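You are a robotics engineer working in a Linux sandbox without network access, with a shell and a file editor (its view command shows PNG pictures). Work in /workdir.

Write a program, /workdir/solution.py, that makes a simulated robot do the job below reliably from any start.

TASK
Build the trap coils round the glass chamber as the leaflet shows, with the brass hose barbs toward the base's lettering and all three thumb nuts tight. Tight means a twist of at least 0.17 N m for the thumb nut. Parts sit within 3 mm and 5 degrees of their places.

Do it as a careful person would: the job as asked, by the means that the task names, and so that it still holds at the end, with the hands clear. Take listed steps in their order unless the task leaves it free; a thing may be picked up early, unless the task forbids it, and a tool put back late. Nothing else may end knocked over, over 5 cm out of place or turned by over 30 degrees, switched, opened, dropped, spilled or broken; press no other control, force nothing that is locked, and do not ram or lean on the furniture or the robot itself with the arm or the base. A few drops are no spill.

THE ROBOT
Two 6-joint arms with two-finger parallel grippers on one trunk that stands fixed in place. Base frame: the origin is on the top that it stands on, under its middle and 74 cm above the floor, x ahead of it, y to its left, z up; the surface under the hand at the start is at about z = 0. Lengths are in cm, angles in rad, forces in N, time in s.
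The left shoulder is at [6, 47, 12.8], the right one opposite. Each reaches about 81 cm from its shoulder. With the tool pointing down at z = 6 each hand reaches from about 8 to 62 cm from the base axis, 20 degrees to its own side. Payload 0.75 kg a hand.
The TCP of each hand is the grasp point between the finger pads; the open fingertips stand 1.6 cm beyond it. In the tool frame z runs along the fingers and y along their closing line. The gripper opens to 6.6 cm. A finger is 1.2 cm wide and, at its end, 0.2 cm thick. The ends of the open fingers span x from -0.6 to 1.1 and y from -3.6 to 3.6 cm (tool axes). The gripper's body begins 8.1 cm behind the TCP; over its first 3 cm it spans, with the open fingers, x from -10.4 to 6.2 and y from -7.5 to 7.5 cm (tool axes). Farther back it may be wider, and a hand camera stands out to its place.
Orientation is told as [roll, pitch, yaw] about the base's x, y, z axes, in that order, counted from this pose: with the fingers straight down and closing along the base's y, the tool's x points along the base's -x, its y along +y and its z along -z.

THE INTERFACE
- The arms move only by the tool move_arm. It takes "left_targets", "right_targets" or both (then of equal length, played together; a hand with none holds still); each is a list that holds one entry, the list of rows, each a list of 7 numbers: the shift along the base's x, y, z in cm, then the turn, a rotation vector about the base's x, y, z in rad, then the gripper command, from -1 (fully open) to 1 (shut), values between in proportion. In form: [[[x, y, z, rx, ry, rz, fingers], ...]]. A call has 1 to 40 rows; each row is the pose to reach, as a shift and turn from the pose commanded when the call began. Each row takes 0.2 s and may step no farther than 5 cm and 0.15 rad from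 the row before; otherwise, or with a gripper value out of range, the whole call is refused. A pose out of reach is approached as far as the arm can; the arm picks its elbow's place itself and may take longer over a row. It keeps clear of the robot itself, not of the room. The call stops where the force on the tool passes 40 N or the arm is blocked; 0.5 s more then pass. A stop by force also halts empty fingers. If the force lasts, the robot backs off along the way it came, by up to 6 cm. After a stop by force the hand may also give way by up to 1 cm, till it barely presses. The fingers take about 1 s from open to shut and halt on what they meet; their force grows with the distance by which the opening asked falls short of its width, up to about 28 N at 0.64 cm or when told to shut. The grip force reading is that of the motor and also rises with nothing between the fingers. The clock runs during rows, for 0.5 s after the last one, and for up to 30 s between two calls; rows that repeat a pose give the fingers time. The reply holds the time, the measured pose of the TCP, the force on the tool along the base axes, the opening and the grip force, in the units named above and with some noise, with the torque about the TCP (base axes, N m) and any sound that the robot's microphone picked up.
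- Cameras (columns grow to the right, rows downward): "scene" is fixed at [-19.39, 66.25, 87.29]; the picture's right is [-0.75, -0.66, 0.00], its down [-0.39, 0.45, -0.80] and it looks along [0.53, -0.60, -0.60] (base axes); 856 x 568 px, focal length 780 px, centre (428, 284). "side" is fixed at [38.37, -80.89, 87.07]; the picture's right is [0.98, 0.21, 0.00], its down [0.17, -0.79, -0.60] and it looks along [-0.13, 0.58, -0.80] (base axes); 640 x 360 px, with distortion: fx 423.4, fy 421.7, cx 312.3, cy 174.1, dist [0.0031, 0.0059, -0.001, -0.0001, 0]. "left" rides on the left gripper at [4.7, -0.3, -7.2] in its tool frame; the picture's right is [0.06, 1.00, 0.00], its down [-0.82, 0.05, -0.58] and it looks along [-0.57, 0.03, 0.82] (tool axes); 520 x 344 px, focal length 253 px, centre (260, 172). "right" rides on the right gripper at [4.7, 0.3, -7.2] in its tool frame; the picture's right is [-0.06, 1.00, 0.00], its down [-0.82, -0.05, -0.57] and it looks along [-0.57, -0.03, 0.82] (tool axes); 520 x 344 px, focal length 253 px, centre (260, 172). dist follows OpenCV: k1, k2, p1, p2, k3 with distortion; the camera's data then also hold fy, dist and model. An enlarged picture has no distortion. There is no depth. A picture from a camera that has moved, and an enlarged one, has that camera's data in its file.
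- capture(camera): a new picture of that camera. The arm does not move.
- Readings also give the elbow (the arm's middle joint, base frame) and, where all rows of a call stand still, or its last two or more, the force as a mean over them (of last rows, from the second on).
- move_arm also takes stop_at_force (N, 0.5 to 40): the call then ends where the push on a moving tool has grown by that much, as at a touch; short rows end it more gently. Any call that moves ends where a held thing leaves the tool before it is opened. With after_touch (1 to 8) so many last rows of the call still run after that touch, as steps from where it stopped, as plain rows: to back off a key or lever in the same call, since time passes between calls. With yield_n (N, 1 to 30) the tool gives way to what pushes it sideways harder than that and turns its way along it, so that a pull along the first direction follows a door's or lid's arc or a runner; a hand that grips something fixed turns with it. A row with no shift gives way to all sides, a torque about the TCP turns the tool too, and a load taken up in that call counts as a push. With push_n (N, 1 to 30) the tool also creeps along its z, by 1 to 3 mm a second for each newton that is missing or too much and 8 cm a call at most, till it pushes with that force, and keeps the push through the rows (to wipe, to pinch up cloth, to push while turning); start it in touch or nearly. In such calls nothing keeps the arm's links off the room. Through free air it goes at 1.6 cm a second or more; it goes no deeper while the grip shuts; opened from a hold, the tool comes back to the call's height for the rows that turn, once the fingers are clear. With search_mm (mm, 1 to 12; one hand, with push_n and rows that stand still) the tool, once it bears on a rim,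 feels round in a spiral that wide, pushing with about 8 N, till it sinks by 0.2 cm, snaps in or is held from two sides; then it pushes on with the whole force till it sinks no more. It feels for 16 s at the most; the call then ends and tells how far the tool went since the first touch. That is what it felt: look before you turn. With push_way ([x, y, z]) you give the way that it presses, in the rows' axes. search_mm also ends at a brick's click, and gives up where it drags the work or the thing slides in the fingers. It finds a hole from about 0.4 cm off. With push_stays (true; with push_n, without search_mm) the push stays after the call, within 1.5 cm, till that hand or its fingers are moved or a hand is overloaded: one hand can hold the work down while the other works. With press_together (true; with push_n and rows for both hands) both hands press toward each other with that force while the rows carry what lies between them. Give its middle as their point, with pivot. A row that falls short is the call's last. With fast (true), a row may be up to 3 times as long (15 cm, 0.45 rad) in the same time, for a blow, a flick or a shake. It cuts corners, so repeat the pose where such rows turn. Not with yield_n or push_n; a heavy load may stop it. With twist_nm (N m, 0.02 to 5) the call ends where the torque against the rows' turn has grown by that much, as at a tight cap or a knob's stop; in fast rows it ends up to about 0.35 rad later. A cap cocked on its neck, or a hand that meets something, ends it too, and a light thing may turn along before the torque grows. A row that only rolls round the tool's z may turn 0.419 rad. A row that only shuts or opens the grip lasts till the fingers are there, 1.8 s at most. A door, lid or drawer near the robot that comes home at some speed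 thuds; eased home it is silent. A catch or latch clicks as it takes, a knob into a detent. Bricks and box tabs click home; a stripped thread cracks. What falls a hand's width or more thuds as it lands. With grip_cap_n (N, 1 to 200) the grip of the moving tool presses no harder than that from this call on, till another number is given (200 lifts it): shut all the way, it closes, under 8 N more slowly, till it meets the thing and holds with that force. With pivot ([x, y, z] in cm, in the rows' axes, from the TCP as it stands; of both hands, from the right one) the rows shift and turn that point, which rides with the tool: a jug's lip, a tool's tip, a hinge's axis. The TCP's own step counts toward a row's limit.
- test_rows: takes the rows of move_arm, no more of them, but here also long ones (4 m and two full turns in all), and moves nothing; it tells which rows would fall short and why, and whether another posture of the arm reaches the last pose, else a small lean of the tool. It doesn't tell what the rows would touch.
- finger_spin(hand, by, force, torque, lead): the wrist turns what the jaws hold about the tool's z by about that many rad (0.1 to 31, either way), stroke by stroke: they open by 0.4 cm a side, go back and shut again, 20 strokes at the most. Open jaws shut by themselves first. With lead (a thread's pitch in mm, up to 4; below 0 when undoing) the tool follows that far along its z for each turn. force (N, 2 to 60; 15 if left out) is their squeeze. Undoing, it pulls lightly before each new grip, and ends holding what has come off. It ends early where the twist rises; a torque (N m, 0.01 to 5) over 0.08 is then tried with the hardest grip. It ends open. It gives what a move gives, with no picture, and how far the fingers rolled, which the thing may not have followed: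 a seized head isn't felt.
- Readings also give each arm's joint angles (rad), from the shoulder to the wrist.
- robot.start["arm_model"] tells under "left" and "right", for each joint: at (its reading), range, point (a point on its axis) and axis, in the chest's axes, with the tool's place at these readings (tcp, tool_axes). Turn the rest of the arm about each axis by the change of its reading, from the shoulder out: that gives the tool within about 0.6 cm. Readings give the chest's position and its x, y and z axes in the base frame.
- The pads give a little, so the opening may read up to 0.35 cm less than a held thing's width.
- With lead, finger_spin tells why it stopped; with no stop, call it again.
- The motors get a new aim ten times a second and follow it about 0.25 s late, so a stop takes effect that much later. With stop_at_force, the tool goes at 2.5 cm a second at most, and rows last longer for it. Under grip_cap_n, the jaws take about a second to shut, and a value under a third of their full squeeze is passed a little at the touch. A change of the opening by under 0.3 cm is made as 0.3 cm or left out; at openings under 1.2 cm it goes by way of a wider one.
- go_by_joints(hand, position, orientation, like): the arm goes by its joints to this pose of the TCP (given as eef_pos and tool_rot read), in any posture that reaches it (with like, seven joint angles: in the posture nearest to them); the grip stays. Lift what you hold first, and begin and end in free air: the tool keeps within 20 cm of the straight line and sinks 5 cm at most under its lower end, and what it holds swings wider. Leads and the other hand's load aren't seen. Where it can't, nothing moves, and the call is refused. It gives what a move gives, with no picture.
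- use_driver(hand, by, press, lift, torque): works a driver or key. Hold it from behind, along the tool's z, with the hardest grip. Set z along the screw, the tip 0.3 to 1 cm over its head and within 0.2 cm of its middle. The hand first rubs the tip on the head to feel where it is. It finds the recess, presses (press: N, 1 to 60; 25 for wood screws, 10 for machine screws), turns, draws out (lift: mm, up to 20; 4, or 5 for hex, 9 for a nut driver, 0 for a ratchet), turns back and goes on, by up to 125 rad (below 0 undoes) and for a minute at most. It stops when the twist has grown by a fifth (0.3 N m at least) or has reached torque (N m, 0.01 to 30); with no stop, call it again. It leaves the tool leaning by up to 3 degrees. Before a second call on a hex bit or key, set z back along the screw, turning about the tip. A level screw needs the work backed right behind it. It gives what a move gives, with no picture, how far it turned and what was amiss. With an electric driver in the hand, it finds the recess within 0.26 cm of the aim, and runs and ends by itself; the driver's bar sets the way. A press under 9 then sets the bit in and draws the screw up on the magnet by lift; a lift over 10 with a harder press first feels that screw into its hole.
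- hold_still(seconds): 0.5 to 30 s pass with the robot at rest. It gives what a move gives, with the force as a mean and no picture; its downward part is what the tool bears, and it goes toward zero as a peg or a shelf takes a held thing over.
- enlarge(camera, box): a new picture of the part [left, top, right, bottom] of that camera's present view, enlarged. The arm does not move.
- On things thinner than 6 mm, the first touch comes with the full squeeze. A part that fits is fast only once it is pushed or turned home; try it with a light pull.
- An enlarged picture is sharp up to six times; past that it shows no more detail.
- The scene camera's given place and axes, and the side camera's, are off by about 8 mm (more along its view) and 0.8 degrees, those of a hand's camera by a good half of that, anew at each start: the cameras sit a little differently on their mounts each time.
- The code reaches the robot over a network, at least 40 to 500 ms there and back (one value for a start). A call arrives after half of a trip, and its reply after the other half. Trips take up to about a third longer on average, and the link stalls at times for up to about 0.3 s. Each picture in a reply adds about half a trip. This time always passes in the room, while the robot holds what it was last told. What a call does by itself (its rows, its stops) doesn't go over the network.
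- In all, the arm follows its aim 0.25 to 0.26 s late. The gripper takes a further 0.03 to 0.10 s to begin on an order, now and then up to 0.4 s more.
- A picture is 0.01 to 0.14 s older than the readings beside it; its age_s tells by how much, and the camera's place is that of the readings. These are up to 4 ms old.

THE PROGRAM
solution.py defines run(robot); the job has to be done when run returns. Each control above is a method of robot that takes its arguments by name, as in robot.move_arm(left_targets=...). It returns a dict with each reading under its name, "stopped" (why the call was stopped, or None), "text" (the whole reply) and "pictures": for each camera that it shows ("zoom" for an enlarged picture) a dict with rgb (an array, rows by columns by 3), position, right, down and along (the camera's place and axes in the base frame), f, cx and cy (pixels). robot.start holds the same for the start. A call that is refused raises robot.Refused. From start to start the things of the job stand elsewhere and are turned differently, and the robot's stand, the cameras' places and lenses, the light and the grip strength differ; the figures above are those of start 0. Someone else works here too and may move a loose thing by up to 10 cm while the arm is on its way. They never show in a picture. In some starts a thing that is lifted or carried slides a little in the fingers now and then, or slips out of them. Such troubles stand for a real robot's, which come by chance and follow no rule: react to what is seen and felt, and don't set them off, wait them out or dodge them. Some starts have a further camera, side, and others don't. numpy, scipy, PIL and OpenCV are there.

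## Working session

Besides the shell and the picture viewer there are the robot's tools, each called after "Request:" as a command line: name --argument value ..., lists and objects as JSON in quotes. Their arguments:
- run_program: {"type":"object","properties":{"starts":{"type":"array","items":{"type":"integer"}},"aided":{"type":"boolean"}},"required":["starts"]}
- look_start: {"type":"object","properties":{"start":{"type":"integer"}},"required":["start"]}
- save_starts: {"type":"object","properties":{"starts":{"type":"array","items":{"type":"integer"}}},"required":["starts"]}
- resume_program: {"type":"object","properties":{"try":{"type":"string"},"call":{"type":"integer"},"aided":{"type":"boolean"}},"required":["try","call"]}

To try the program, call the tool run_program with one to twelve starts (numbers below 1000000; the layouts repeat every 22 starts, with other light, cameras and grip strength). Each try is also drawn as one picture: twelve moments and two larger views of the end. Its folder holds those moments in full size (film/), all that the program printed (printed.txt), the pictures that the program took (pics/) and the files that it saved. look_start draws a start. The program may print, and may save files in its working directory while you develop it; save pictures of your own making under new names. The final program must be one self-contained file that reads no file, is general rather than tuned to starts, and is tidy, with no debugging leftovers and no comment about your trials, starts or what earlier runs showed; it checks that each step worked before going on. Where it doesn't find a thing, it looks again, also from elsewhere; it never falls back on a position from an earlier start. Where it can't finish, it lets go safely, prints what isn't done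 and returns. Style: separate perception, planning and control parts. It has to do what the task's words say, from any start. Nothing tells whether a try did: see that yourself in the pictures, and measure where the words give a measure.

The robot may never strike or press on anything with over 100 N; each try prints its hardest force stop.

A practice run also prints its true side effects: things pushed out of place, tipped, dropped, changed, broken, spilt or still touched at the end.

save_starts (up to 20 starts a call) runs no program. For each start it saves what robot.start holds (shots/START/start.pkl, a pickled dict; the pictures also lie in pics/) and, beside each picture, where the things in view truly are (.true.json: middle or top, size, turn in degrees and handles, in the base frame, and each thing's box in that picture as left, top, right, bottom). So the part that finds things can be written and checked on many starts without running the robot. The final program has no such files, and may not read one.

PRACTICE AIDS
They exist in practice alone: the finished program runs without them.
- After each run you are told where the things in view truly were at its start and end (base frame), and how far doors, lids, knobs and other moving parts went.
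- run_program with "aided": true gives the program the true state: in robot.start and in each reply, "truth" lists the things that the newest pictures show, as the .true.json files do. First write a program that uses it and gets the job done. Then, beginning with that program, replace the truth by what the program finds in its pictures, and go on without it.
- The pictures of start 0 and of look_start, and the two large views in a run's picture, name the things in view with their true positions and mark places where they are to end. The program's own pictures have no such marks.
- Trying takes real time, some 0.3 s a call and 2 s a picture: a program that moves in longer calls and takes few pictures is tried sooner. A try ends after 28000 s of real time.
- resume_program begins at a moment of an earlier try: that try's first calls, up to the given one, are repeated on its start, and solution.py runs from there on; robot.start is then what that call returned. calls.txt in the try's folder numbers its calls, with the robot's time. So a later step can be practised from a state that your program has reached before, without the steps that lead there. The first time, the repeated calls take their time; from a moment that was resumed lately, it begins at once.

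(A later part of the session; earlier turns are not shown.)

```bash
cd /workdir && cat build.sh && wc -l src/* dev/*.py && cat dev/rv.py && cat dev/trace.py
```

```text
#!/bin/bash
# build.sh final | dev
cd /workdir
if [ "$1" = final ]; then
python3 - <<'PY'
import glob
fs=sorted(glob.glob('/workdir/src/[a-z]_*.py')+glob.glob('/workdir/src/[a-z][0-9]_*.py'),key=lambda f:(f.split('/')[-1][0],f.split('/')[-1][1].replace('_','0')))
open('/workdir/solution.py','w').write('\n\n\n'.join(open(f).read().strip('\n') for f in fs)+'\n')
PY
else
mkdir -p snap; d=snap/$(date +%d%H%M%S).py
python3 - $d $2 <<'PY'
import glob,sys
fs=sorted(glob.glob('/workdir/src/[a-z]_*.py')+glob.glob('/workdir/src/[a-z][0-9]_*.py'),key=lambda f:(f.split('/')[-1][0],f.split('/')[-1][1].replace('_','0')))
s='\n\n\n'.join(open(f).read().strip('\n') for f in fs)+'\n'
s+='import glob, pickle, sys, time\nnp.set_printoptions(precision=2,suppress=True,linewidth=170)\n'+open('dev/geo.py').read().split('\n',1)[1]+open('dev/trace.py').read()
s+=open(sys.argv[2]).read() if len(sys.argv)>2 else ''
open('/workdir/solution.py','w').write(s); open(sys.argv[1],'w').write(s)
PY
fi
python3 -m py_compile solution.py && wc -l solution.py
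    68 src/a2_arm.py
   121 src/a_geometry.py
   132 src/b2_shapes.py
   284 src/b_edges.py
    60 src/c_calib.py
   360 src/d_table.py
   379 src/e_plan.py
   262 src/f_hand.py
   326 src/g_worker.py
   196 src/h_task.py
    17 dev/barb.py
    18 dev/barb2.py
    38 dev/basic.py
    17 dev/body.py
    11 dev/det.py
    26 dev/e1.py
    23 dev/exp_a.py
    15 dev/exp_drop.py
    22 dev/exp_inj.py
    11 dev/exp_reach.py
    14 dev/fall.py
    11 dev/fall2.py
    35 dev/geo.py
    25 dev/held.py
    29 dev/kin.py
     4 dev/lib.py
    18 dev/lyg.py
    21 dev/lyg2.py
     9 dev/over.py
    17 dev/pl.py
    19 dev/plotlog.py
    19 dev/route1.py
    14 dev/route2.py
    24 dev/rv.py
     2 dev/sub.py
    23 dev/sv.py
    18 dev/t1.py
    15 dev/t2.py
    10 dev/t3.py
    16 dev/t4.py
   125 dev/trace.py
   121 dev/x.py
  2975 total
# replay helpers: views of an earlier run from its pictures
exec(open('/workdir/dev/geo.py').read())
import json,os,re
def pic(f):
    d=json.load(open(f[:-4]+'.json')); d['rgb']=cv2.imread(f)[...,::-1]; return d
class Run:
    def __init__(s,name,side='right'):
        s.dir=f'/workdir/runs/{name}'; s.n=int(name.split('start')[1]); S=pickle.load(open(s.dir+'/state.pkl','rb'))
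        s.start=S['start'] if 'start' in S else pickle.load(open(f'/workdir/shots/{s.n}/start.pkl','rb'))
        s.arm=Arm(s.start,side); s.cal=Calibration(s.arm,s.start,S['stand']); s.cal.values=S['values'][side=='left']
        s.files=sorted(glob.glob(s.dir+'/pics/*.png'),key=lambda f:int(os.path.basename(f).split('_')[0]))
        s.files=[f for f in s.files if not os.path.basename(f).startswith('000')]
        s.no=[int(l.split()[0]) for l in open(s.dir+'/calls.txt') if 'capture' in l or 'enlarge' in l]
        s.time={int(l.split()[0]):float(l.split()[1]) for l in open(s.dir+'/calls.txt') if l.split()[0].isdigit()}; s.time[0]=0
        s.log=open(s.dir+'/out.txt').read().split('\n')
    def view(s,f,width=6.6):
        p=pic(f); v=View(p); v.read=s.cal.read_joints(p); v.camera=s.cal.camera(v.read); v.tool=s.cal.stand@s.arm.tool(v.read+s.cal.offsets)
        v.blockers=[(finger_shape(width),v.tool,.1)]; v.file=f; return v
    def between(s,t0,t1,kind='right',width=6.6): return [s.view(f,width) for f,n in zip(s.files,s.no) if n and t0<=s.time[n]<=t1 and f.endswith(kind+'.png')]
    def pair(s,t,width):
        k=[i for i,(f,n) in enumerate(zip(s.files,s.no)) if f.endswith('zoom.png') and s.time[n]>=t-.5][0]
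        return [s.view(s.files[k-1],width),s.view(s.files[k],width)]
    def survey(s):
        t=[float(l[1:].split(']')[0]) for l in s.log if ' MAP' in l][1]; return s.between(0,t+.6)
# development wrappers: logging and overlays
out=open('out.txt','w'); _t0=time.time(); _H=[None]
def P(*a): print(f"[{_H[0].reply.get('clock',0):.0f}]" if _H[0] else '',*a,file=out,flush=True)
_print=print
def print(*a,**k):
    if not k: P('PRINT',*a)
    _print(*a,**k)
_N=[0]
def _save(kind,views,f,tag):
    _N[0]+=1; v=views[-1]; cv2.imwrite(f'd{_N[0]:03d}_{tag}.jpg',draw(v,[(kind.shape,f.T)])); return f'd{_N[0]}'
def _wrap(o,n,fn):
    g=o if isinstance(o,dict) else None; old=g[n] if g else getattr(o,n)
    def new(*a,**k): return fn(old,*a,**k)
    if g: g[n]=new
    else: setattr(o,n,new)
G_=globals()
def _held(old,kind,views,T,tool):
    f=old(kind,views,T,tool); d=difference(T,f.T); P('  held',f'{f.support:.2f}',int(f.count),d[:3]/DEG,d[3:],'at',f.T[:3,3],f'tilt {tilt_of(f.T)/DEG:.1f} w',_H[0].width,_save(kind,views,f,'held')); return f
_wrap(G_,'fit_held',_held)
def _st(old,kind,views,T,lifts):
    f=old(kind,views,T,lifts); P('  stacked',f'{f.support:.2f}',int(f.count),f.T[:3,3]-T[:3,3],f'z {f.T[2,3]:.2f} tilt {tilt_of(f.T)/DEG:.1f}',_save(kind,views,f,'stk')); return f
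_wrap(G_,'fit_stacked',_st)
_last=[None]
def _fs(old,kind,views,start,reach,leaning=False):
    f=old(kind,views,start,reach,leaning)
    if not leaning: _last[0]=(views,f)
    return f
_wrap(G_,'fit_resting',_fs)
def _loc(old,self,part,T,reach):
    kind=part.kind
    try: return old(self,part,T,reach)
    finally:
        views,f=_last[0]; P('  locate',f'{f.support:.2f}',int(f.count),f.T[:3,3],'moved',f.T[:2,3]-T[:2,3],f'{wrap(yaw_of(f.T)-yaw_of(T))/DEG:.1f} tilt {tilt_of(f.T)/DEG:.0f} low {kind.heights(f.T)[0]:.2f}',_save(kind,views,f,'loc'))
_wrap(Worker,'locate',_loc)
def _sb(old,views,doubt,*a):
    f=old(views,doubt,*a); d=difference(np.eye(4),f.T); P('  sight',f'{f.support:.2f}',int(f.count),d[:3]/DEG,d[3:],'tip',apply(f.T,ROD_TOP*UP)-ROD_TOP*UP); return f
_wrap(G_,'sight_base',_sb)
_nn=[0]
def _nudge(old,self,T,focus,tol,free=True):
    _nn[0]+=1; r=old(self,T,focus,tol,free)
    if not free: m=self.miss(T,focus,np.ones(6)); P('  push miss',m[:3]/DEG,m[3:],'F',self.reply[self.side+'_contact_force'])
    return r
_wrap(Hand,'nudge',_nudge)
def _str(old,self,T,speed=8.,free=True):
    r=old(self,T,speed,free)
    if not free: m=self.miss(T,np.zeros(3),np.ones(6)); P('  slide miss',m[:3]/DEG,m[3:],'F',self.reply[self.side+'_contact_force'])
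    return r
_wrap(Hand,'straight',_str)
def _settle(old,self,T,focus,tol,tries=14):
    _nn[0]=0; r=old(self,T,focus,tol,tries); m=self.miss(T,focus,np.ones(6))
    if not r or _nn[0]>5: P('  settle',r,_nn[0],m[:3]/DEG,m[3:])
    return r
_wrap(Hand,'settle',_settle)
def _take(old,self,reply): old(self,reply); _H[0]=self
_wrap(Hand,'take',_take)
def _wt(old,self,plan):
    T=plan.start@plan.grip.T; P('TAKE',self.hand.side,plan.part.kind.name,plan.start[:2,3],f'cost {plan.cost:.2f} lean {np.arcsin(T[2,0])/DEG:.0f}','part in tool',inverse(plan.grip.T)[:3,3],'q',(self.hand.arm.joints(T)/DEG).round(),'end',plan.end[:3,3],'tests',len(_tc),sum(_tc)); _tc.clear(); return old(self,plan)
_wrap(Worker,'take',_wt)
def _tr(old,self,q):
    old(self,q); d=difference(self.hand.arm.tool(q),self.hand.tool)
    if np.linalg.norm(d[3:])>.7: P('  travel short',d[:3]/DEG,d[3:],self.hand.reply['text'][:150].replace('\n',' '))
_wrap(Worker,'travel',_tr)
def _mt(old,self):
    old(self); P('MAP',*[f'{p.kind.name[:3]}{p.support:.2f}{p.T[:2,3].round()}'+(f'/{tilt_of(p.T)/DEG:.0f}' if tilt_of(p.T)>DEG else '') for p in self.loose])
    pickle.dump(dict(start=_ROB[0].start,values=[w.hand.calibration.values for w in(self.main,self.helper)],stand=self.main.hand.calibration.given_stand,field=self.room.field.astype(np.float16),lag=(self.main.hand.lag.state,self.main.hand.lag.covariance)),open('state.pkl','wb'))
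_wrap(Build,'map_room',_mt)
_tw=[]
def _tl(old,self): r=old(self); _tw.append(r); return r
_wrap(Worker,'turn_a_little',_tl)
def _op(old,self,w):
    if _tw: P('  twists',np.array(_tw),'w',self.width,'grip',self.reply[self.side+'_finger_force']); _tw.clear()
    return old(self,w)
_wrap(Hand,'open_to',_op)
def _send(old,self,*a,**k):
    try: return old(self,*a,**k)
    except Stopped as e: P('  STOP',str(e)[:90],self.tool[:3,3],self.reply[self.side+'_contact_force']); raise
_wrap(Hand,'send',_send)
def _coi(old,self,path):
    r=old(self,path); _tc.append(r); return r
_tc=[]; _wrap(Hand,'clear_of_itself',_coi)
_wrap(Survey,'shows_barbs',lambda old,self,part:(P('  barbs',len(self.mats),part.T[:2,3].round(),barb_evidence(self.mats,part.T)),old(self,part))[1])
def _la(old,self,part):
    old(self,part); P('LOOK_AGAIN',[barb_evidence([Mat(v)],part.T) for v in self.views[-2:]])
_wrap(Worker,'look_again',_la)
for _n in('run_down','tighten','set_down','back_off','look_round','enter'):
    _wrap(Worker,_n,lambda old,self,*a,_n=_n,**k:(P(_n.upper(),self.hand.side),old(self,*a,**k))[1])
# ---- checkpoints
class Counted:
    def __init__(s,robot,n=0,start=None): s._r=robot; s.n=n; s.start=start or robot.start; s.Refused=robot.Refused
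    def __getattr__(s,k):
        f=getattr(s._r,k)
        def g(*a,**kw):
            s.n+=1; return f(*a,**kw)
        return g
_ROB=[None]
class _Pk(pickle.Pickler):
    def persistent_id(s,o):
        if o is _ROB[0]: return 'robot'
        if isinstance(o,View): return 'view'
        if isinstance(o,(Kind,type,Shape)):
            for k,v in G_.items():
                if v is o: return 'g:'+k
        if isinstance(o,dict) and 'text' in o and 'clock' in o: return 'reply'
        if isinstance(o,np.ndarray) and o.size>90000 and o.dtype==float: return ('h',o.astype(np.float16))
class _Un(pickle.Unpickler):
    def persistent_load(s,p):
        if isinstance(p,tuple): return p[1].astype(float)
        return _ROB[0] if p=='robot' else None if p=='view' else _ROB[0]._r.start if p=='reply' else G_[p[2:]]
import gzip
_B=[None]
def checkpoint(label):
    with gzip.open(f'ck_{_ROB[0].n}.pkl','wb',1) as f: _Pk(f).dump((_B[0],{k:v for k,v in _ROB[0].start.items() if k!='pictures'}))
    P('CK',_ROB[0].n,label)
def restore(robot,run,n):
    _ROB[0]=Counted(robot,n)
    b,st=_Un(gzip.open(f'/workdir/runs/{run}/ck_{n}.pkl')).load(); _ROB[0].start=st; _B[0]=b; _H[0]=b.main.hand
    for w in (b.main,b.helper): w.views=[]
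    return b
_wrap(Build,'do_step',lambda old,self,seat:(_B.__setitem__(0,self),checkpoint(seat.name),old(self,seat))[2])
_wrap(Worker,'tighten',lambda old,self,*a:(checkpoint('tighten') if _B[0] else 0,old(self,*a))[1])
_run=run
def run(robot):
    _ROB[0]=Counted(robot)
    try: _run(_ROB[0])
    finally: P('END calls',_ROB[0].n,'cpu',round(time.process_time()))
```

```bash
cd /workdir && for d in runs/033_*; do echo $d $(tail -1 $d/calls.txt) $(ls -la --time-style=full-iso $d | grep ' film$' | awk '{print $7}') pics $(ls $d/pics | wc -l); done; cat src/a_geometry.py src/a2_arm.py src/b_edges.py
```

```text
runs/033_start101 775 1292.6 s move_arm 18:11:20.607846655 pics 456
runs/033_start1010 881 1773.2 s move_arm 18:15:55.523855156 pics 528
runs/033_start20 920 1501.8 s move_arm 18:12:54.299849552 pics 568
runs/033_start202 1212 2404.5 s move_arm 18:21:45.247865969 pics 772
runs/033_start21 964 1802.6 s move_arm 18:14:42.643852902 pics 564
runs/033_start303 981 2132.9 s move_arm 18:18:05.807859184 pics 660
runs/033_start404 807 1713.5 s move_arm 18:14:41.583852869 pics 528
runs/033_start505 919 1454.4 s move_arm 18:11:28.799846909 pics 528
runs/033_start606 359 599.9 s move_arm 17:59:31.135824719 pics 292
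runs/033_start707 951 1773.8 s move_arm 18:14:57.103853349 pics 548
runs/033_start808 793 1409.3 s move_arm 18:11:13.071846422 pics 528
runs/033_start909 1011 1651.9 s move_arm 18:13:35.463850825 pics 648
"""Builds the trap coil stack: cooling plate, coil, glass chamber, three spacers, coil,
cooling plate and three thumb nuts.

The file has five parts: geometry, perception, planning, control and the task itself.
Lengths are in cm and angles in rad. Poses are 4 x 4 matrices.
"""
import contextlib
import copy
import itertools

import cv2
import numpy as np
from scipy.ndimage import distance_transform_edt, gaussian_filter1d, map_coordinates
from scipy.spatial import ConvexHull
from scipy.spatial.transform import Rotation

# ======================================================================================
# GEOMETRY
# ======================================================================================
DEG = np.pi / 180
UP = np.array([0.0, 0.0, 1.0])
DOWNWARD = np.diag([-1.0, 1.0, -1.0])       # the tool's axes at roll = pitch = yaw = 0


def unit(v):
    v = np.asarray(v, float)
    return v / np.maximum(np.linalg.norm(v, axis=-1, keepdims=True), 1e-12)


def wrap(angle, period=2 * np.pi):
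    return (angle + period / 2) % period - period / 2


def rot_x(a):
    c, s = np.cos(a), np.sin(a)
    return np.array([[1, 0, 0], [0, c, -s], [0, s, c]], float)


def rot_y(a):
    c, s = np.cos(a), np.sin(a)
    return np.array([[c, 0, s], [0, 1, 0], [-s, 0, c]], float)


def rot_z(a):
    c, s = np.cos(a), np.sin(a)
    return np.array([[c, -s, 0], [s, c, 0], [0, 0, 1]], float)


def exp_rot(w):
    return cv2.Rodrigues(np.asarray(w, float).reshape(3, 1))[0]


def log_rot(R):
    return Rotation.from_matrix(R).as_rotvec()


def rot_between(a, b):
    """The smallest rotation that takes direction a to direction b."""
    a, b = unit(a), unit(b)
    axis = np.cross(a, b)
    return exp_rot(unit(axis) * np.arctan2(np.linalg.norm(axis), a @ b))


def pose(R=None, p=(0, 0, 0)):
    T = np.eye(4)
    if R is not None:
        T[:3, :3] = R
    T[:3, 3] = p
    return T


def upright(x, y, z=0.0, yaw=0.0):
    return pose(rot_z(yaw), (x, y, z))


def inverse(T):
    return pose(T[:3, :3].T, -T[:3, :3].T @ T[:3, 3])


def apply(T, points):
    return np.asarray(points, float) @ T[:3, :3].T + T[:3, 3]


def shifted(T, shift):
    return pose(T[:3, :3], T[:3, 3] + shift)


def at_height(T, height):
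    return shifted(T, (height - T[2, 3]) * UP)


def nudged(T, step):
    """T moved by step = (turn, shift), both in its own axes."""
    return T @ pose(exp_rot(step[:3]), step[3:])


def difference(T, other):
    """The step with which nudged() takes T to other."""
    D = inverse(T) @ other
    return np.r_[log_rot(D[:3, :3]), D[:3, 3]]


def between(T, other, count):
    """So many poses along the straight way from T to other, the last of them other itself."""
    turn = log_rot(other[:3, :3] @ T[:3, :3].T)
    return [pose(exp_rot(turn * share) @ T[:3, :3], T[:3, 3] + share * (other[:3, 3] - T[:3, 3]))
            for share in np.arange(1, count + 1) / count]


def yaw_of(T):
    return np.arctan2(T[1, 0] - T[0, 1], T[0, 0] + T[1, 1])


def tilt_of(T):
    return np.arccos(np.clip(T[2, 2], -1, 1))


def heading(angle):
    return np.array([np.cos(angle), np.sin(angle), 0.0])


class Arm:
    """Kinematics of one arm: waist, shoulder, elbow, forearm roll, wrist pitch and wrist roll.

    The shoulder's angle counts from the vertical and the elbow's from the straight arm.
    """

    def __init__(self, start, side):
        model = start["arm_model"][side]
        chest = np.array(start["chest position"], float)
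        points, tcp = np.array(model["point"], float) + chest, np.array(model["tcp"], float) + chest
        self.side, self.shoulder, self.stand = side, points[1], np.eye(4)
        self.upper = np.linalg.norm(points[3] - points[1])
        self.fore = np.linalg.norm(points[5] - points[3])
        self.hand = np.linalg.norm(tcp - points[5])
        motors = [0, 1, 3, 4, 5, 6]
        at_start = self.joints(self.read_pose(start), strict=False)
        zero = (at_start - np.array(model["at"])[motors]) * [0, 1, 1, 0, 1, 0]
        self.low, self.high = (np.array(model["range"], float)[motors] + zero[:, None]).T

    def standing(self, stand):
        """The same arm, told in a frame in which the robot's base frame has the pose stand."""
        arm = copy.copy(self)
        arm.stand = stand
        return arm

    def read_pose(self, reply):
        turn = Rotation.from_euler("xyz", reply[self.side + "_tool_rot"]).as_matrix()
        return pose(turn @ DOWNWARD, reply[self.side + "_eef_pos"])

    def chain(self, q):
        """The elbow, the wrist and the tool's pose."""
        waist = rot_z(q[0])
        elbow = self.shoulder + waist @ rot_y(q[1])[:, 2] * self.upper
        R = waist @ rot_y(q[1] + q[2])
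        wrist = elbow + R[:, 2] * self.fore
        R = R @ rot_z(q[3]) @ rot_y(q[4]) @ rot_z(q[5])
        return apply(self.stand, elbow), apply(self.stand, wrist), self.stand @ pose(R, wrist + R[:, 2] * self.hand)

    def tool(self, q):
        return self.chain(q)[2]

    def joints(self, T, strict=True, margin=0.08):
        """Joint angles for a tool pose; if strict, None where it is not well within reach."""
        T = inverse(self.stand) @ T
        wrist = T[:3, 3] - self.hand * T[:3, 2] - self.shoulder
        cos = (wrist @ wrist - self.upper ** 2 - self.fore ** 2) / (2 * self.upper * self.fore)
        elbow = np.arccos(np.clip(cos, -1, 1))
        waist = np.arctan2(wrist[1], wrist[0])
        shoulder = (np.arctan2(np.hypot(*wrist[:2]), wrist[2])
                    - np.arctan2(self.fore * np.sin(elbow), self.upper + self.fore * np.cos(elbow)))
        M = (rot_z(waist) @ rot_y(shoulder + elbow)).T @ T[:3, :3]
        q = np.array([waist, shoulder, elbow, np.arctan2(M[1, 2], M[0, 2]),
                      np.arccos(np.clip(M[2, 2], -1, 1)), np.arctan2(M[2, 1], -M[2, 0])])
        if strict and (min(elbow, q[4]) < 0.22 + margin or abs(q[3]) > 1.3
                       or np.any(q < self.low + margin) or np.any(q > self.high - margin)):
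            return None
        return q

    def slopes(self, q):
        """Turn and shift of the tool, in base axes, for a small turn of each joint."""
        T, columns = self.tool(q), []
        for step in np.eye(6) * 1e-5:
            moved = self.tool(q + step)
            D = moved[:3, :3] @ T[:3, :3].T
            columns.append(np.r_[D[2, 1], D[0, 2], D[1, 0], moved[:3, 3] - T[:3, 3]] / 1e-5)
        return np.array(columns).T


# ======================================================================================
# PERCEPTION: shapes, pictures and fitting the one to the other
# ======================================================================================
class Shape:
    """A rigid thing: the edges that a camera can see on it and the solids that hide them."""

    def __init__(self, knurl=0.0):
        self.knurl = knurl                    # the pitch of the teeth along its edges, if it has any
        self.points, self.tangents, self.weights = np.zeros((0, 3)), np.zeros((0, 3)), np.zeros(0)
        self.fine = np.zeros(0, bool)         # the edges that only a close view shows
        self.barrels, self.tubes, self.hulls = [], [], []

    def add_edge(self, points, tangents, weight, fine=False):
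        self.points = np.vstack([self.points, points])
        self.tangents = np.vstack([self.tangents, tangents])
        self.weights = np.r_[self.weights, np.full(len(points), weight)]
        self.fine = np.r_[self.fine, np.full(len(points), fine)]

    def circle(self, x, y, z, radius, count, weight=1.0, span=(0, 2 * np.pi), fine=False):
        a = span[0] + (np.arange(count) + 0.5) / count * (span[1] - span[0])
        c, s, o = np.cos(a), np.sin(a), np.zeros(count)
        self.add_edge(np.c_[x + radius * c, y + radius * s, o + z], np.c_[-s, c, o], weight, fine)

    def line(self, a, b, count, weight=1.0):
        a, b = np.asarray(a, float), np.asarray(b, float)
        share = (np.arange(count)[:, None] + 0.5) / count
        self.add_edge(a + share * (b - a), np.tile(unit(b - a), (count, 1)), weight)

    def barrel(self, a, b, radius, count, weight=1.0):
        """A round side from a to b, whose outline depends on where it is seen from."""
        self.barrels.append((np.asarray(a, float), np.asarray(b, float), radius, count, weight))

    def tube(self, x, y, low, high, inner, outer):
        self.tubes.append((x, y, low, high, inner, outer))

    def box(self, low, high, turn=0.0):
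        normals = np.vstack([np.eye(3), -np.eye(3)]) @ rot_z(turn).T
        self.hulls.append((normals, np.r_[high, -np.asarray(low, float)]))

    def hull(self, points):
        planes = np.unique(ConvexHull(points).equations.round(6), axis=0)
        self.hulls.append((planes[:, :3], -planes[:, 3]))

    def include(self, other, shift):
        """Adds another shape, moved by shift."""
        self.add_edge(other.points + shift, other.tangents, other.weights, other.fine)
        self.barrels += [(a + shift, b + shift, *rest) for a, b, *rest in other.barrels]
        self.tubes += [(*(np.array(tube[:4]) + shift[[0, 1, 2, 2]]), *tube[4:]) for tube in other.tubes]
        self.hulls += [(normals, offsets + normals @ shift) for normals, offsets in other.hulls]

    def edges(self, eye, close):
        """Points, tangents and weights of the edges as seen from eye, hidden or not."""
        shown = ~self.fine | close
        points, tangents, weights = [self.points[shown]], [self.tangents[shown]], [self.weights[shown]]
        for a, b, radius, count, weight in self.barrels:
            axis = unit(b - a)
            toward = eye - a - axis * ((eye - a) @ axis)
            cos = min(radius / max(np.linalg.norm(toward), 1e-6), 1.0)
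            toward = unit(toward)
            aside = np.cross(axis, toward) * np.sqrt(1 - cos * cos)
            spine = a + (np.arange(count)[:, None] + 0.5) / count * (b - a)
            for side in (-1, 1):
                points.append(spine + radius * (cos * toward + side * aside))
                tangents.append(np.tile(axis, (count, 1)))
                weights.append(np.full(count, weight))
        return np.vstack(points), np.vstack(tangents), np.concatenate(weights)

    def hides(self, points, eye, grow=-0.03):
        """Which points lie in or behind this thing's solids, these grown by so much."""
        ray = eye - points
        ray = np.where(np.abs(ray) < 1e-9, 1e-9, ray)
        hidden = np.zeros(len(points), bool)
        flat = ray[:, 0] ** 2 + ray[:, 1] ** 2
        for x, y, low, high, inner, outer in self.tubes:
            ta, tb = (low - grow - points[:, 2]) / ray[:, 2], (high + grow - points[:, 2]) / ray[:, 2]
            t0, t1 = np.maximum(np.minimum(ta, tb), 0), np.minimum(np.maximum(ta, tb), 1)
            dx, dy = points[:, 0] - x, points[:, 1] - y
            nearest = np.clip(-(dx * ray[:, 0] + dy * ray[:, 1]) / flat, t0, t1)
            r0, r1, least = (np.hypot(dx + t * ray[:, 0], dy + t * ray[:, 1]) for t in (t0, t1, nearest))
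            hidden |= (t0 < t1) & (least < outer + grow) & (np.maximum(r0, r1) > inner - grow)
        for normals, offsets in self.hulls:
            rate = ray @ normals.T
            rate = np.where(np.abs(rate) < 1e-9, 1e-9, rate)
            t = (offsets + grow - points @ normals.T) / rate
            enter = np.max(np.where(rate < 0, t, 0), axis=1)
            leave = np.min(np.where(rate > 0, t, 1), axis=1)
            hidden |= np.maximum(enter, 0) < np.minimum(leave, 1)
        return hidden

    def distance(self, points):
        """About how far the points are from this thing's solids; less than 0 within them."""
        least = np.full(len(points), np.inf)
        for x, y, low, high, inner, outer in self.tubes:
            radius = np.hypot(points[:, 0] - x, points[:, 1] - y)
            aside = np.maximum(radius - outer, inner - radius if inner else -outer)
            above = np.maximum(points[:, 2] - high, low - points[:, 2])
            gap = np.where(np.minimum(aside, above) > 0, np.hypot(aside, above), np.maximum(aside, above))
            least = np.minimum(least, gap)
        for normals, offsets in self.hulls:
            least = np.minimum(least, np.max(points @ normals.T - offsets, axis=1))
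        return least


class View:
    """A picture together with its camera's pose (x right, y down, z along the view)."""

    def __init__(self, picture, camera=None):
        self.rgb = np.ascontiguousarray(picture["rgb"][..., :3])
        self.f = float(picture["f"])
        self.centre = np.array([picture["cx"], picture["cy"]], float) - 0.5
        self.size = np.array(self.rgb.shape[1::-1])
        self.camera = self.camera_of(picture) if camera is None else camera
        self.blockers = []                    # (shape, pose, allowance) of what may stand in the way
        self.tone = cv2.GaussianBlur(16 * np.sqrt(self.rgb.astype(np.float32) + 8), (0, 0), 0.8)
        steps = np.linalg.norm(self.tone[::3, 2:] - self.tone[::3, :-2], axis=2) / 2
        self.grain = max(float(np.percentile(steps, 40)), 0.35)

    @staticmethod
    def camera_of(picture):
        axes = np.array([picture[k] for k in ("right", "down", "along")], float).T
        return pose(Rotation.from_matrix(axes).as_matrix(), picture["position"])

    def project(self, points):
        local = apply(inverse(self.camera), points)
        return self.centre + self.f * local[..., :2] / np.maximum(local[..., 2:], 1e-3)

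    def rays(self, pixels):
        flat = (np.asarray(pixels, float) - self.centre) / self.f
        return np.concatenate([flat, np.ones_like(flat[..., :1])], -1) @ self.camera[:3, :3].T

    def on_level(self, pixels, height):
        """Where the pixels' rays meet the level plane at this height."""
        eye, rays = self.camera[:3, 3], self.rays(pixels)
        return eye + rays * ((height - eye[2]) / np.minimum(rays[..., 2:], -1e-3))

    def contains(self, pixels, margin=2):
        return np.all((pixels >= margin) & (pixels <= self.size - 1 - margin), axis=-1)

    def sample(self, image, pixels):
        grid = np.asarray(pixels, np.float32).reshape(len(pixels), -1, 2)
        values = cv2.remap(image, grid, None, cv2.INTER_LINEAR, borderMode=cv2.BORDER_REPLICATE)
        return values.reshape(pixels.shape[:-1] + image.shape[2:])

    def edges_near(self, pixels, normals, reach, length):
        """Offsets and strengths (0 to 1) of the picture's edges along each normal, evened over a length."""
        steps = np.arange(-np.ceil(reach) - 2, np.ceil(reach) + 2.5)
        line = pixels[:, None] + steps[None, :, None] * normals[:, None]
        along, count = np.c_[-normals[:, 1], normals[:, 0]][:, None], int(length / 1.5) + 1
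        beside = ((np.arange(count) + 0.5) / count - 0.5) * length
        profiles = [self.sample(self.tone, line + k * along) for k in beside]
        profile = np.mean(profiles, axis=0)
        slope = np.linalg.norm(profile[:, 2:] - profile[:, :-2], axis=2) / 2
        askew = np.linalg.norm(profiles[-1] - profiles[0], axis=2)[:, 2:-2] / np.ptp(beside)
        a, b, c = slope[:, :-2], slope[:, 1:-1], slope[:, 2:]
        peak = (b > a) & (b >= c) & (b > 2.2 * self.grain) & (askew < 0.45 * b + self.grain)
        peak &= self.contains(line[:, 2:-2])
        offsets = steps[2:-2] + 0.5 * (a - c) / np.minimum(a - 2 * b + c, -1e-6)
        strength = np.where(peak, b * b / (b * b + (5 * self.grain) ** 2), 0)
        strength *= (b / np.maximum(slope.max(axis=1, keepdims=True), 1e-6)) ** 0.25
        best = np.argsort(-strength, axis=1)[:, :4]
        return np.take_along_axis(offsets, best, 1), np.take_along_axis(strength, best, 1)


class Outline:
    """The edges of a shape that one view should show when the shape is at pose T."""

    def __init__(self, shape, T, view):
        self.view, self.knurl = view, shape.knurl
        eye = view.camera[:3, 3]
        own_eye = apply(inverse(T), eye)
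        self.scale = view.f / max(np.linalg.norm(own_eye - shape.points.mean(axis=0)), 1.0)    # px per cm
        points, tangents, weights = shape.edges(own_eye, self.scale > 24)
        placed = apply(T, points)
        pixels = view.project(placed)
        keep = view.contains(pixels, 3) & ((placed - eye) @ view.camera[:3, 2] > 1.0)
        keep[keep] = ~shape.hides(points[keep], own_eye)
        for other, place, grow in view.blockers:
            back = inverse(place)
            keep[keep] = ~other.hides(apply(back, placed[keep]), apply(back, eye), grow)
        self.points, self.weights, self.pixels = points[keep], weights[keep], pixels[keep]
        along = unit(view.project(apply(T, self.points + 0.01 * tangents[keep])) - self.pixels)
        self.normals = np.c_[-along[:, 1], along[:, 0]]

    def search(self, reach):
        self.reach = reach
        length = max(self.knurl * self.scale, 3.9)
        self.offsets, self.strengths = self.view.edges_near(self.pixels, self.normals, reach, length)

    def linearise(self, T):
        """How far each point has moved along its normal, and the slope of that by a step of T."""
        M = inverse(self.view.camera) @ T
        local = apply(M, self.points)
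        depth = np.maximum(local[:, 2:], 1e-3)
        flat = local[:, :2] / depth
        moved = np.sum((self.view.centre + self.view.f * flat - self.pixels) * self.normals, axis=1)
        by_point = np.c_[self.normals, -np.sum(flat * self.normals, axis=1)] * (self.view.f / depth)
        by_shift = by_point @ M[:3, :3]
        return moved, np.c_[np.cross(self.points, by_shift), by_shift]

    def match(self, moved, width):
        """Residual and weight of the likeliest picture edge for each point."""
        gaps = self.offsets - moved[:, None]
        likely = self.strengths / (1 + (gaps / width) ** 2) ** 2
        rows, best = np.arange(len(gaps)), np.argmax(likely, axis=1)
        return gaps[rows, best], likely[rows, best] * self.weights


class Fit:
    """A fitted pose, its covariance, and the share of expected edges that were found."""

    def __init__(self, T, covariance, support, count):
        self.T, self.covariance, self.support, self.count = T, covariance, support, count


def spread(turn, shift):
    """Covariance of a pose from the standard deviations of its turn and its shift."""
    return np.diag(np.r_[np.broadcast_to(turn, 3), np.broadcast_to(shift, 3)] ** 2)


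def fit_shape(shape, views, start, prior, reach, mean=None):
    """Moves the shape from start, by about reach (cm) at most, till its edges lie on the views'."""
    mean = start if mean is None else mean
    T, stiffness = start, np.linalg.inv(prior)
    information, outlines = stiffness, []
    for stage in (reach, reach / 2.2, reach / 5, 0.0):
        outlines = [o for o in (Outline(shape, T, v) for v in views) if len(o.points)]
        for outline in outlines:
            outline.search(min(max(stage * outline.scale, 3.0), 60.0))
        for narrowing in (0.7, 0.5, 0.35, 0.25, 0.25):
            information, pull = stiffness.copy(), -stiffness @ difference(mean, T)
            for outline in outlines:
                moved, slope = outline.linearise(T)
                width = narrowing * outline.reach
                gaps, weights = outline.match(moved, width)
                weighted = slope * (weights / (0.6 + 0.5 * width) ** 2)[:, None]
                information += weighted.T @ slope
                pull += weighted.T @ gaps
            T = nudged(T, np.linalg.solve(information, pull))
    found = expected = 0.0
    for outline in outlines:
        gaps = np.abs(outline.offsets - outline.linearise(T)[0][:, None])
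        close = gaps < max(1.0, min(0.03 * outline.scale, 2.5))
        found += outline.weights @ np.any(close & (outline.strengths > 0.15), axis=1)
        expected += outline.weights.sum()
    return Fit(T, np.linalg.inv(information), found / max(expected, 1e-6), expected)


def peaks(score, apart, keep):
    """Indices of the highest local maxima, the best first."""
    found = np.argwhere(score >= cv2.dilate(score, np.ones((2 * apart + 1,) * 2, np.uint8)))
    chosen = []
    for index in found[np.argsort(-score[tuple(found.T)], kind="stable")]:
        if all(np.abs(index - other).max() > apart for other in chosen):
            chosen.append(index)
            if len(chosen) == keep:
                break
    return [tuple(index) for index in chosen]


def slide_shape(shape, view, T, reach):
    """Poses at which the shape's outline, slid over the picture by up to reach (cm), fits best."""
    outline = Outline(shape, T, view)
    if len(outline.points) < 8:
        return []
    scale = min(22 / reach, 40) if reach < 1.5 else 45 / reach         # px per cm that the search works with
    shrink = min(1.0, scale / outline.scale)
    tone = cv2.resize(view.tone, None, fx=shrink, fy=shrink, interpolation=cv2.INTER_AREA)
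    gx, gy = (cv2.Sobel(tone, cv2.CV_32F, *order, scale=1 / 8) for order in ((1, 0), (0, 1)))
    xx, xy, yy = ((a * b).sum(axis=2) for a, b in ((gx, gx), (gx, gy), (gy, gy)))
    norm = xx + yy + (5 * view.grain) ** 2
    field = cv2.GaussianBlur(np.dstack([(xx - yy) / norm, 2 * xy / norm, 0.3 * (xx + yy) / norm]), (0, 0), 0.7)
    span = int(np.ceil(reach * outline.scale * shrink))
    field = cv2.copyMakeBorder(field, span + 1, span + 1, span + 1, span + 1, cv2.BORDER_CONSTANT)
    score = np.zeros((2 * span + 1, 2 * span + 1), np.float32)
    corners = np.round((outline.pixels + 0.5) * shrink - 0.5).astype(int) + 1
    for (u, v), (nx, ny), weight in zip(corners, outline.normals, outline.weights):
        window = field[v:v + 2 * span + 1, u:u + 2 * span + 1]
        score += window @ np.float32([nx * nx - ny * ny, 2 * nx * ny, 1]) * weight
    middle = apply(T, outline.points.mean(axis=0))
    depth = (middle - view.camera[:3, 3]) @ view.camera[:3, 2]
    axes = view.camera[:3, :2] * (depth / view.f / shrink)
    return [shifted(T, axes @ np.array([u - span, v - span])) for v, u in peaks(score, 2, 3)]
```

```bash
cd /workdir && cat src/b2_shapes.py src/c_calib.py
```

```text
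# The kit's measures. Each part's frame has its origin in the middle of its underside; on the base
# and the rings x points to a rod or an ear, and the lettering and the hose barbs lie toward -x.
BASE_HALF, BASE_TOP, SOCKET_TOP = 7.0, 1.0, 1.97
ROD_RADIUS, ROD_TOP = 0.29, 11.87
RODS = np.array([5.2 * heading(k * 120 * DEG) for k in range(3)])
RING_INNER, RING_OUTER, EAR_RADIUS, BARB_ASIDE = 2.2, 4.1, 0.85, 0.9
BARBS, BESIDE_BARBS = (np.array([(x, y, 0.55) for x in (-4.6, -4.9, -5.2, -5.5) for y in ys])
                       for ys in ((-BARB_ASIDE, BARB_ASIDE), (-2.0, 0.0, 2.0)))


def base_shape():
    """A square plate with three threaded rods and a socket for the glass chamber."""
    shape, a = Shape(), BASE_HALF - 0.02
    corners = [(a, a), (-a, a), (-a, -a), (a, -a)]
    for here, there in zip(corners, corners[1:] + corners[:1]):
        shape.line((*here, BASE_TOP), (*there, BASE_TOP), 30)
        shape.circle(*np.sign(here) * 6.1, BASE_TOP + 0.05, 0.43, 8, 0.3)
    shape.box((-a, -a, 0), (a, a, BASE_TOP))
    for x, y, _ in RODS:
        shape.barrel((x, y, BASE_TOP), (x, y, ROD_TOP - 0.2), ROD_RADIUS - 0.01, 20)
        shape.circle(x, y, ROD_TOP, 0.2, 8)
        shape.tube(x, y, BASE_TOP, ROD_TOP - 0.12, 0, ROD_RADIUS - 0.01)
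    for radius in (1.29, 1.7):
        shape.circle(0, 0, SOCKET_TOP, radius, 24, 0.7)
    shape.tube(0, 0, BASE_TOP, SOCKET_TOP, 1.29, 1.7)
    return shape


def ring_shape(height, barbs):
    """A coil or a cooling plate: a ring with three ears for the rods."""
    shape = Shape()
    for z, weight in ((height, 1.0), (0.0, 0.5)):
        shape.circle(0, 0, z, RING_INNER, 36, weight)
        for k, (x, y, _) in enumerate(RODS):
            ear = k * 120 * DEG
            shape.circle(0, 0, z, RING_OUTER, 20, weight, (ear + 0.11, ear + 120 * DEG - 0.11))
            shape.circle(x, y, z, EAR_RADIUS, 16, weight, (ear - 2.5, ear + 2.5))
    shape.tube(0, 0, 0, height, RING_INNER, RING_OUTER)
    for k, (x, y, _) in enumerate(RODS):
        shape.circle(x, y, height - 0.12, 0.34, 10)
        shape.barrel((x, y, 0), (x, y, height), EAR_RADIUS, 4, 0.6)
        shape.tube(x, y, 0, height, 0.46, EAR_RADIUS)
        shape.tube(x, y, 0, height - 0.12, 0.34, EAR_RADIUS)
        shape.box((4.0, -0.4, 0), (4.6, 0.4, height), k * 120 * DEG)
    for y in (-BARB_ASIDE, BARB_ASIDE) if barbs else ():
        shape.barrel((-4.7, y, 0.5), (-5.8, y, 0.5), 0.28, 4, 0.5)
        shape.box((-5.9, y - 0.25, 0.25), (-4.0, y + 0.25, 0.75))
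    return shape


def spacer_shape():
    """A tube that is countersunk at both ends."""
    shape = Shape()
    for end, bore in ((0, 0.12), (3.6, 3.48)):
        shape.circle(0, 0, end, 0.7, 24)
        shape.circle(0, 0, bore, 0.34, 16)
    shape.barrel((0, 0, 0), (0, 0, 3.6), 0.7, 18)
    shape.tube(0, 0, 0, 3.6, 0.46, 0.7)
    shape.tube(0, 0, 0.12, 3.48, 0.34, 0.7)
    return shape


def nut_shape():
    """A knurled disc on a narrow boss."""
    shape = Shape(knurl=0.32)
    shape.circle(0, 0, 1.3, 1.208, 48)
    shape.circle(0, 0, 0.4, 1.208, 48, 0.7)
    shape.circle(0, 0, 1.3, 0.325, 20)
    shape.circle(0, 0, 0, 0.69, 24, fine=True)
    shape.circle(0, 0, 0, 0.42, 20, fine=True)
    shape.barrel((0, 0, 0.4), (0, 0, 1.3), 1.24, 5)
    shape.tube(0, 0, 0.4, 1.3, 0.325, 1.208)
    shape.tube(0, 0, 0, 0.5, 0.42, 0.69)
    return shape


def glass_shape():
    """A glass tube on a metal foot."""
    shape = Shape()
    shape.circle(0, 0, 7.0, 0.8, 20, fine=True)
    shape.circle(0, 0, 6.8, 1.0, 20)
    shape.barrel((0, 0, 1.2), (0, 0, 6.8), 1.0, 20, 0.7)
    shape.circle(0, 0, 1.2, 1.0, 24, fine=True)
    shape.circle(0, 0, 1.2, 1.245, 24)
    shape.circle(0, 0, 0, 1.245, 24, 0.7)
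    shape.barrel((0, 0, 0), (0, 0, 1.2), 1.245, 6)
    shape.tube(0, 0, 0, 1.2, 0, 1.245)
    shape.tube(0, 0, 1.2, 6.8, 0, 1.0)
    return shape


def finger_shape(opening):
    """Both fingers, in the tool's frame."""
    shape = Shape()
    wedge = [(-0.25, 0.85, 0.2, 1.6), (-1.0, 2.0, 2.45, -4.0)]          # x from, x to, thickness, z
    carriage = [(-1.0, 2.0, 4.0, -3.9), (-1.6, 2.2, 4.0, -8.0)]
    for side, sections in itertools.product((-1, 1), (wedge, carriage)):
        shape.hull([(x, side * (opening / 2 + y), z) for x0, x1, thick, z in sections
                    for x in (x0, x1) for y in (0, thick)])
    return shape


class Kind:
    """A sort of part. Its symmetry tells in how many turns about its axis it looks the same."""

    def __init__(self, name, shape, height, radius, symmetry, taper=0.0):
        self.name, self.shape, self.height, self.radius = name, shape, height, radius
        self.ring = symmetry <= 3
        self.turns = [upright(0, 0, 0, 2 * np.pi * k / symmetry) for k in range(symmetry)]
        self.middle = height / 2 * UP
        self.tilts = (0.0, 90 * DEG + taper, 180 * DEG)         # upright, on its side, upside down

    def heights(self, T):
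        """The lowest and the highest level that the part reaches at this pose."""
        levels = apply(T, self.shape.points)[:, 2]
        return levels.min(), levels.max()

    def resting(self, quarters):
        """The part on the table over the origin, tipped over by so many quarter turns."""
        T = pose(rot_y(self.tilts[quarters])) @ pose(p=-self.middle)
        return shifted(T, -self.heights(T)[0] * UP)


BASE = base_shape()
PLATE = Kind("cooling plate", ring_shape(1.0, barbs=True), 1.0, 6.05, 1)
COIL = Kind("coil", ring_shape(1.8, barbs=False), 1.8, 6.05, 3)
GLASS = Kind("glass chamber", glass_shape(), 7.0, 1.25, 24, taper=2.5 * DEG)
SPACER = Kind("spacer", spacer_shape(), 3.6, 0.7, 24)
NUT = Kind("thumb nut", nut_shape(), 1.3, 1.25, 24)
LEAST_SUPPORT = 0.5                         # share of a shape's edges that have to be seen to trust a fit


class Calibration:
    """The errors of an arm's joint readings, of its camera's mount and of its stand, worked out
    from sights of the kit's base, whose frame is the one that everything is told in."""

    PRIOR = np.r_[[0.4 * DEG] * 3, [2.5 * DEG] * 3, [0.45 * DEG] * 3, [0.45] * 3,
                  0.5 * DEG, 0.5 * DEG, 2.0 * DEG, 2.0, 2.0, 0.3]

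    def __init__(self, arm, start, stand):
        self.arm, self.given_stand = arm, stand
        self.given_mount = inverse(arm.read_pose(start)) @ View.camera_of(start["pictures"][arm.side])
        self.values, self.covariance = np.zeros(18), np.diag(self.PRIOR ** 2)
        self.sights = []

    @property
    def offsets(self):
        return self.values[:6]

    @property
    def mount(self):
        return nudged(self.given_mount, self.values[6:12])

    @property
    def stand(self):
        return nudged(np.eye(4), self.values[12:]) @ self.given_stand

    def read_joints(self, picture):
        return self.arm.joints(View.camera_of(picture) @ inverse(self.given_mount), strict=False)

    def camera(self, read):
        return self.stand @ self.arm.tool(read + self.offsets) @ self.mount

    def slopes(self, read):
        """How the base, as the camera sees it, moves with each of the values."""
        kept, seen, columns = self.values, inverse(self.camera(read)), []
        for step in np.eye(18) * 1e-5:
            self.values = kept + step
            columns.append(difference(seen, inverse(self.camera(read))) / 1e-5)
        self.values = kept
        return np.array(columns).T

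    def doubt(self, read):
        """Covariance of the base's pose, as the camera should see it."""
        slopes = self.slopes(read)
        return slopes @ self.covariance @ slopes.T + spread(0.15 * DEG, 0.06)

    def add(self, read, seen, covariance):
        """Takes in one more sight: the base's pose in the camera's frame at these readings."""
        self.sights.append((read, seen, np.linalg.inv(covariance + spread(0.05 * DEG, 0.02))))
        for _ in range(3 if len(self.sights) < 8 else 1):
            information = np.diag(self.PRIOR ** -2.0)
            pull = -information @ self.values
            for read, seen, stiffness in self.sights:
                slopes, gap = self.slopes(read), difference(inverse(self.camera(read)), seen)
                weighted = stiffness / (1 + gap @ stiffness @ gap / 30) @ slopes
                information = information + slopes.T @ weighted
                pull = pull + weighted.T @ gap
            self.covariance = np.linalg.inv(information)
            self.values = self.values + self.covariance @ pull
```

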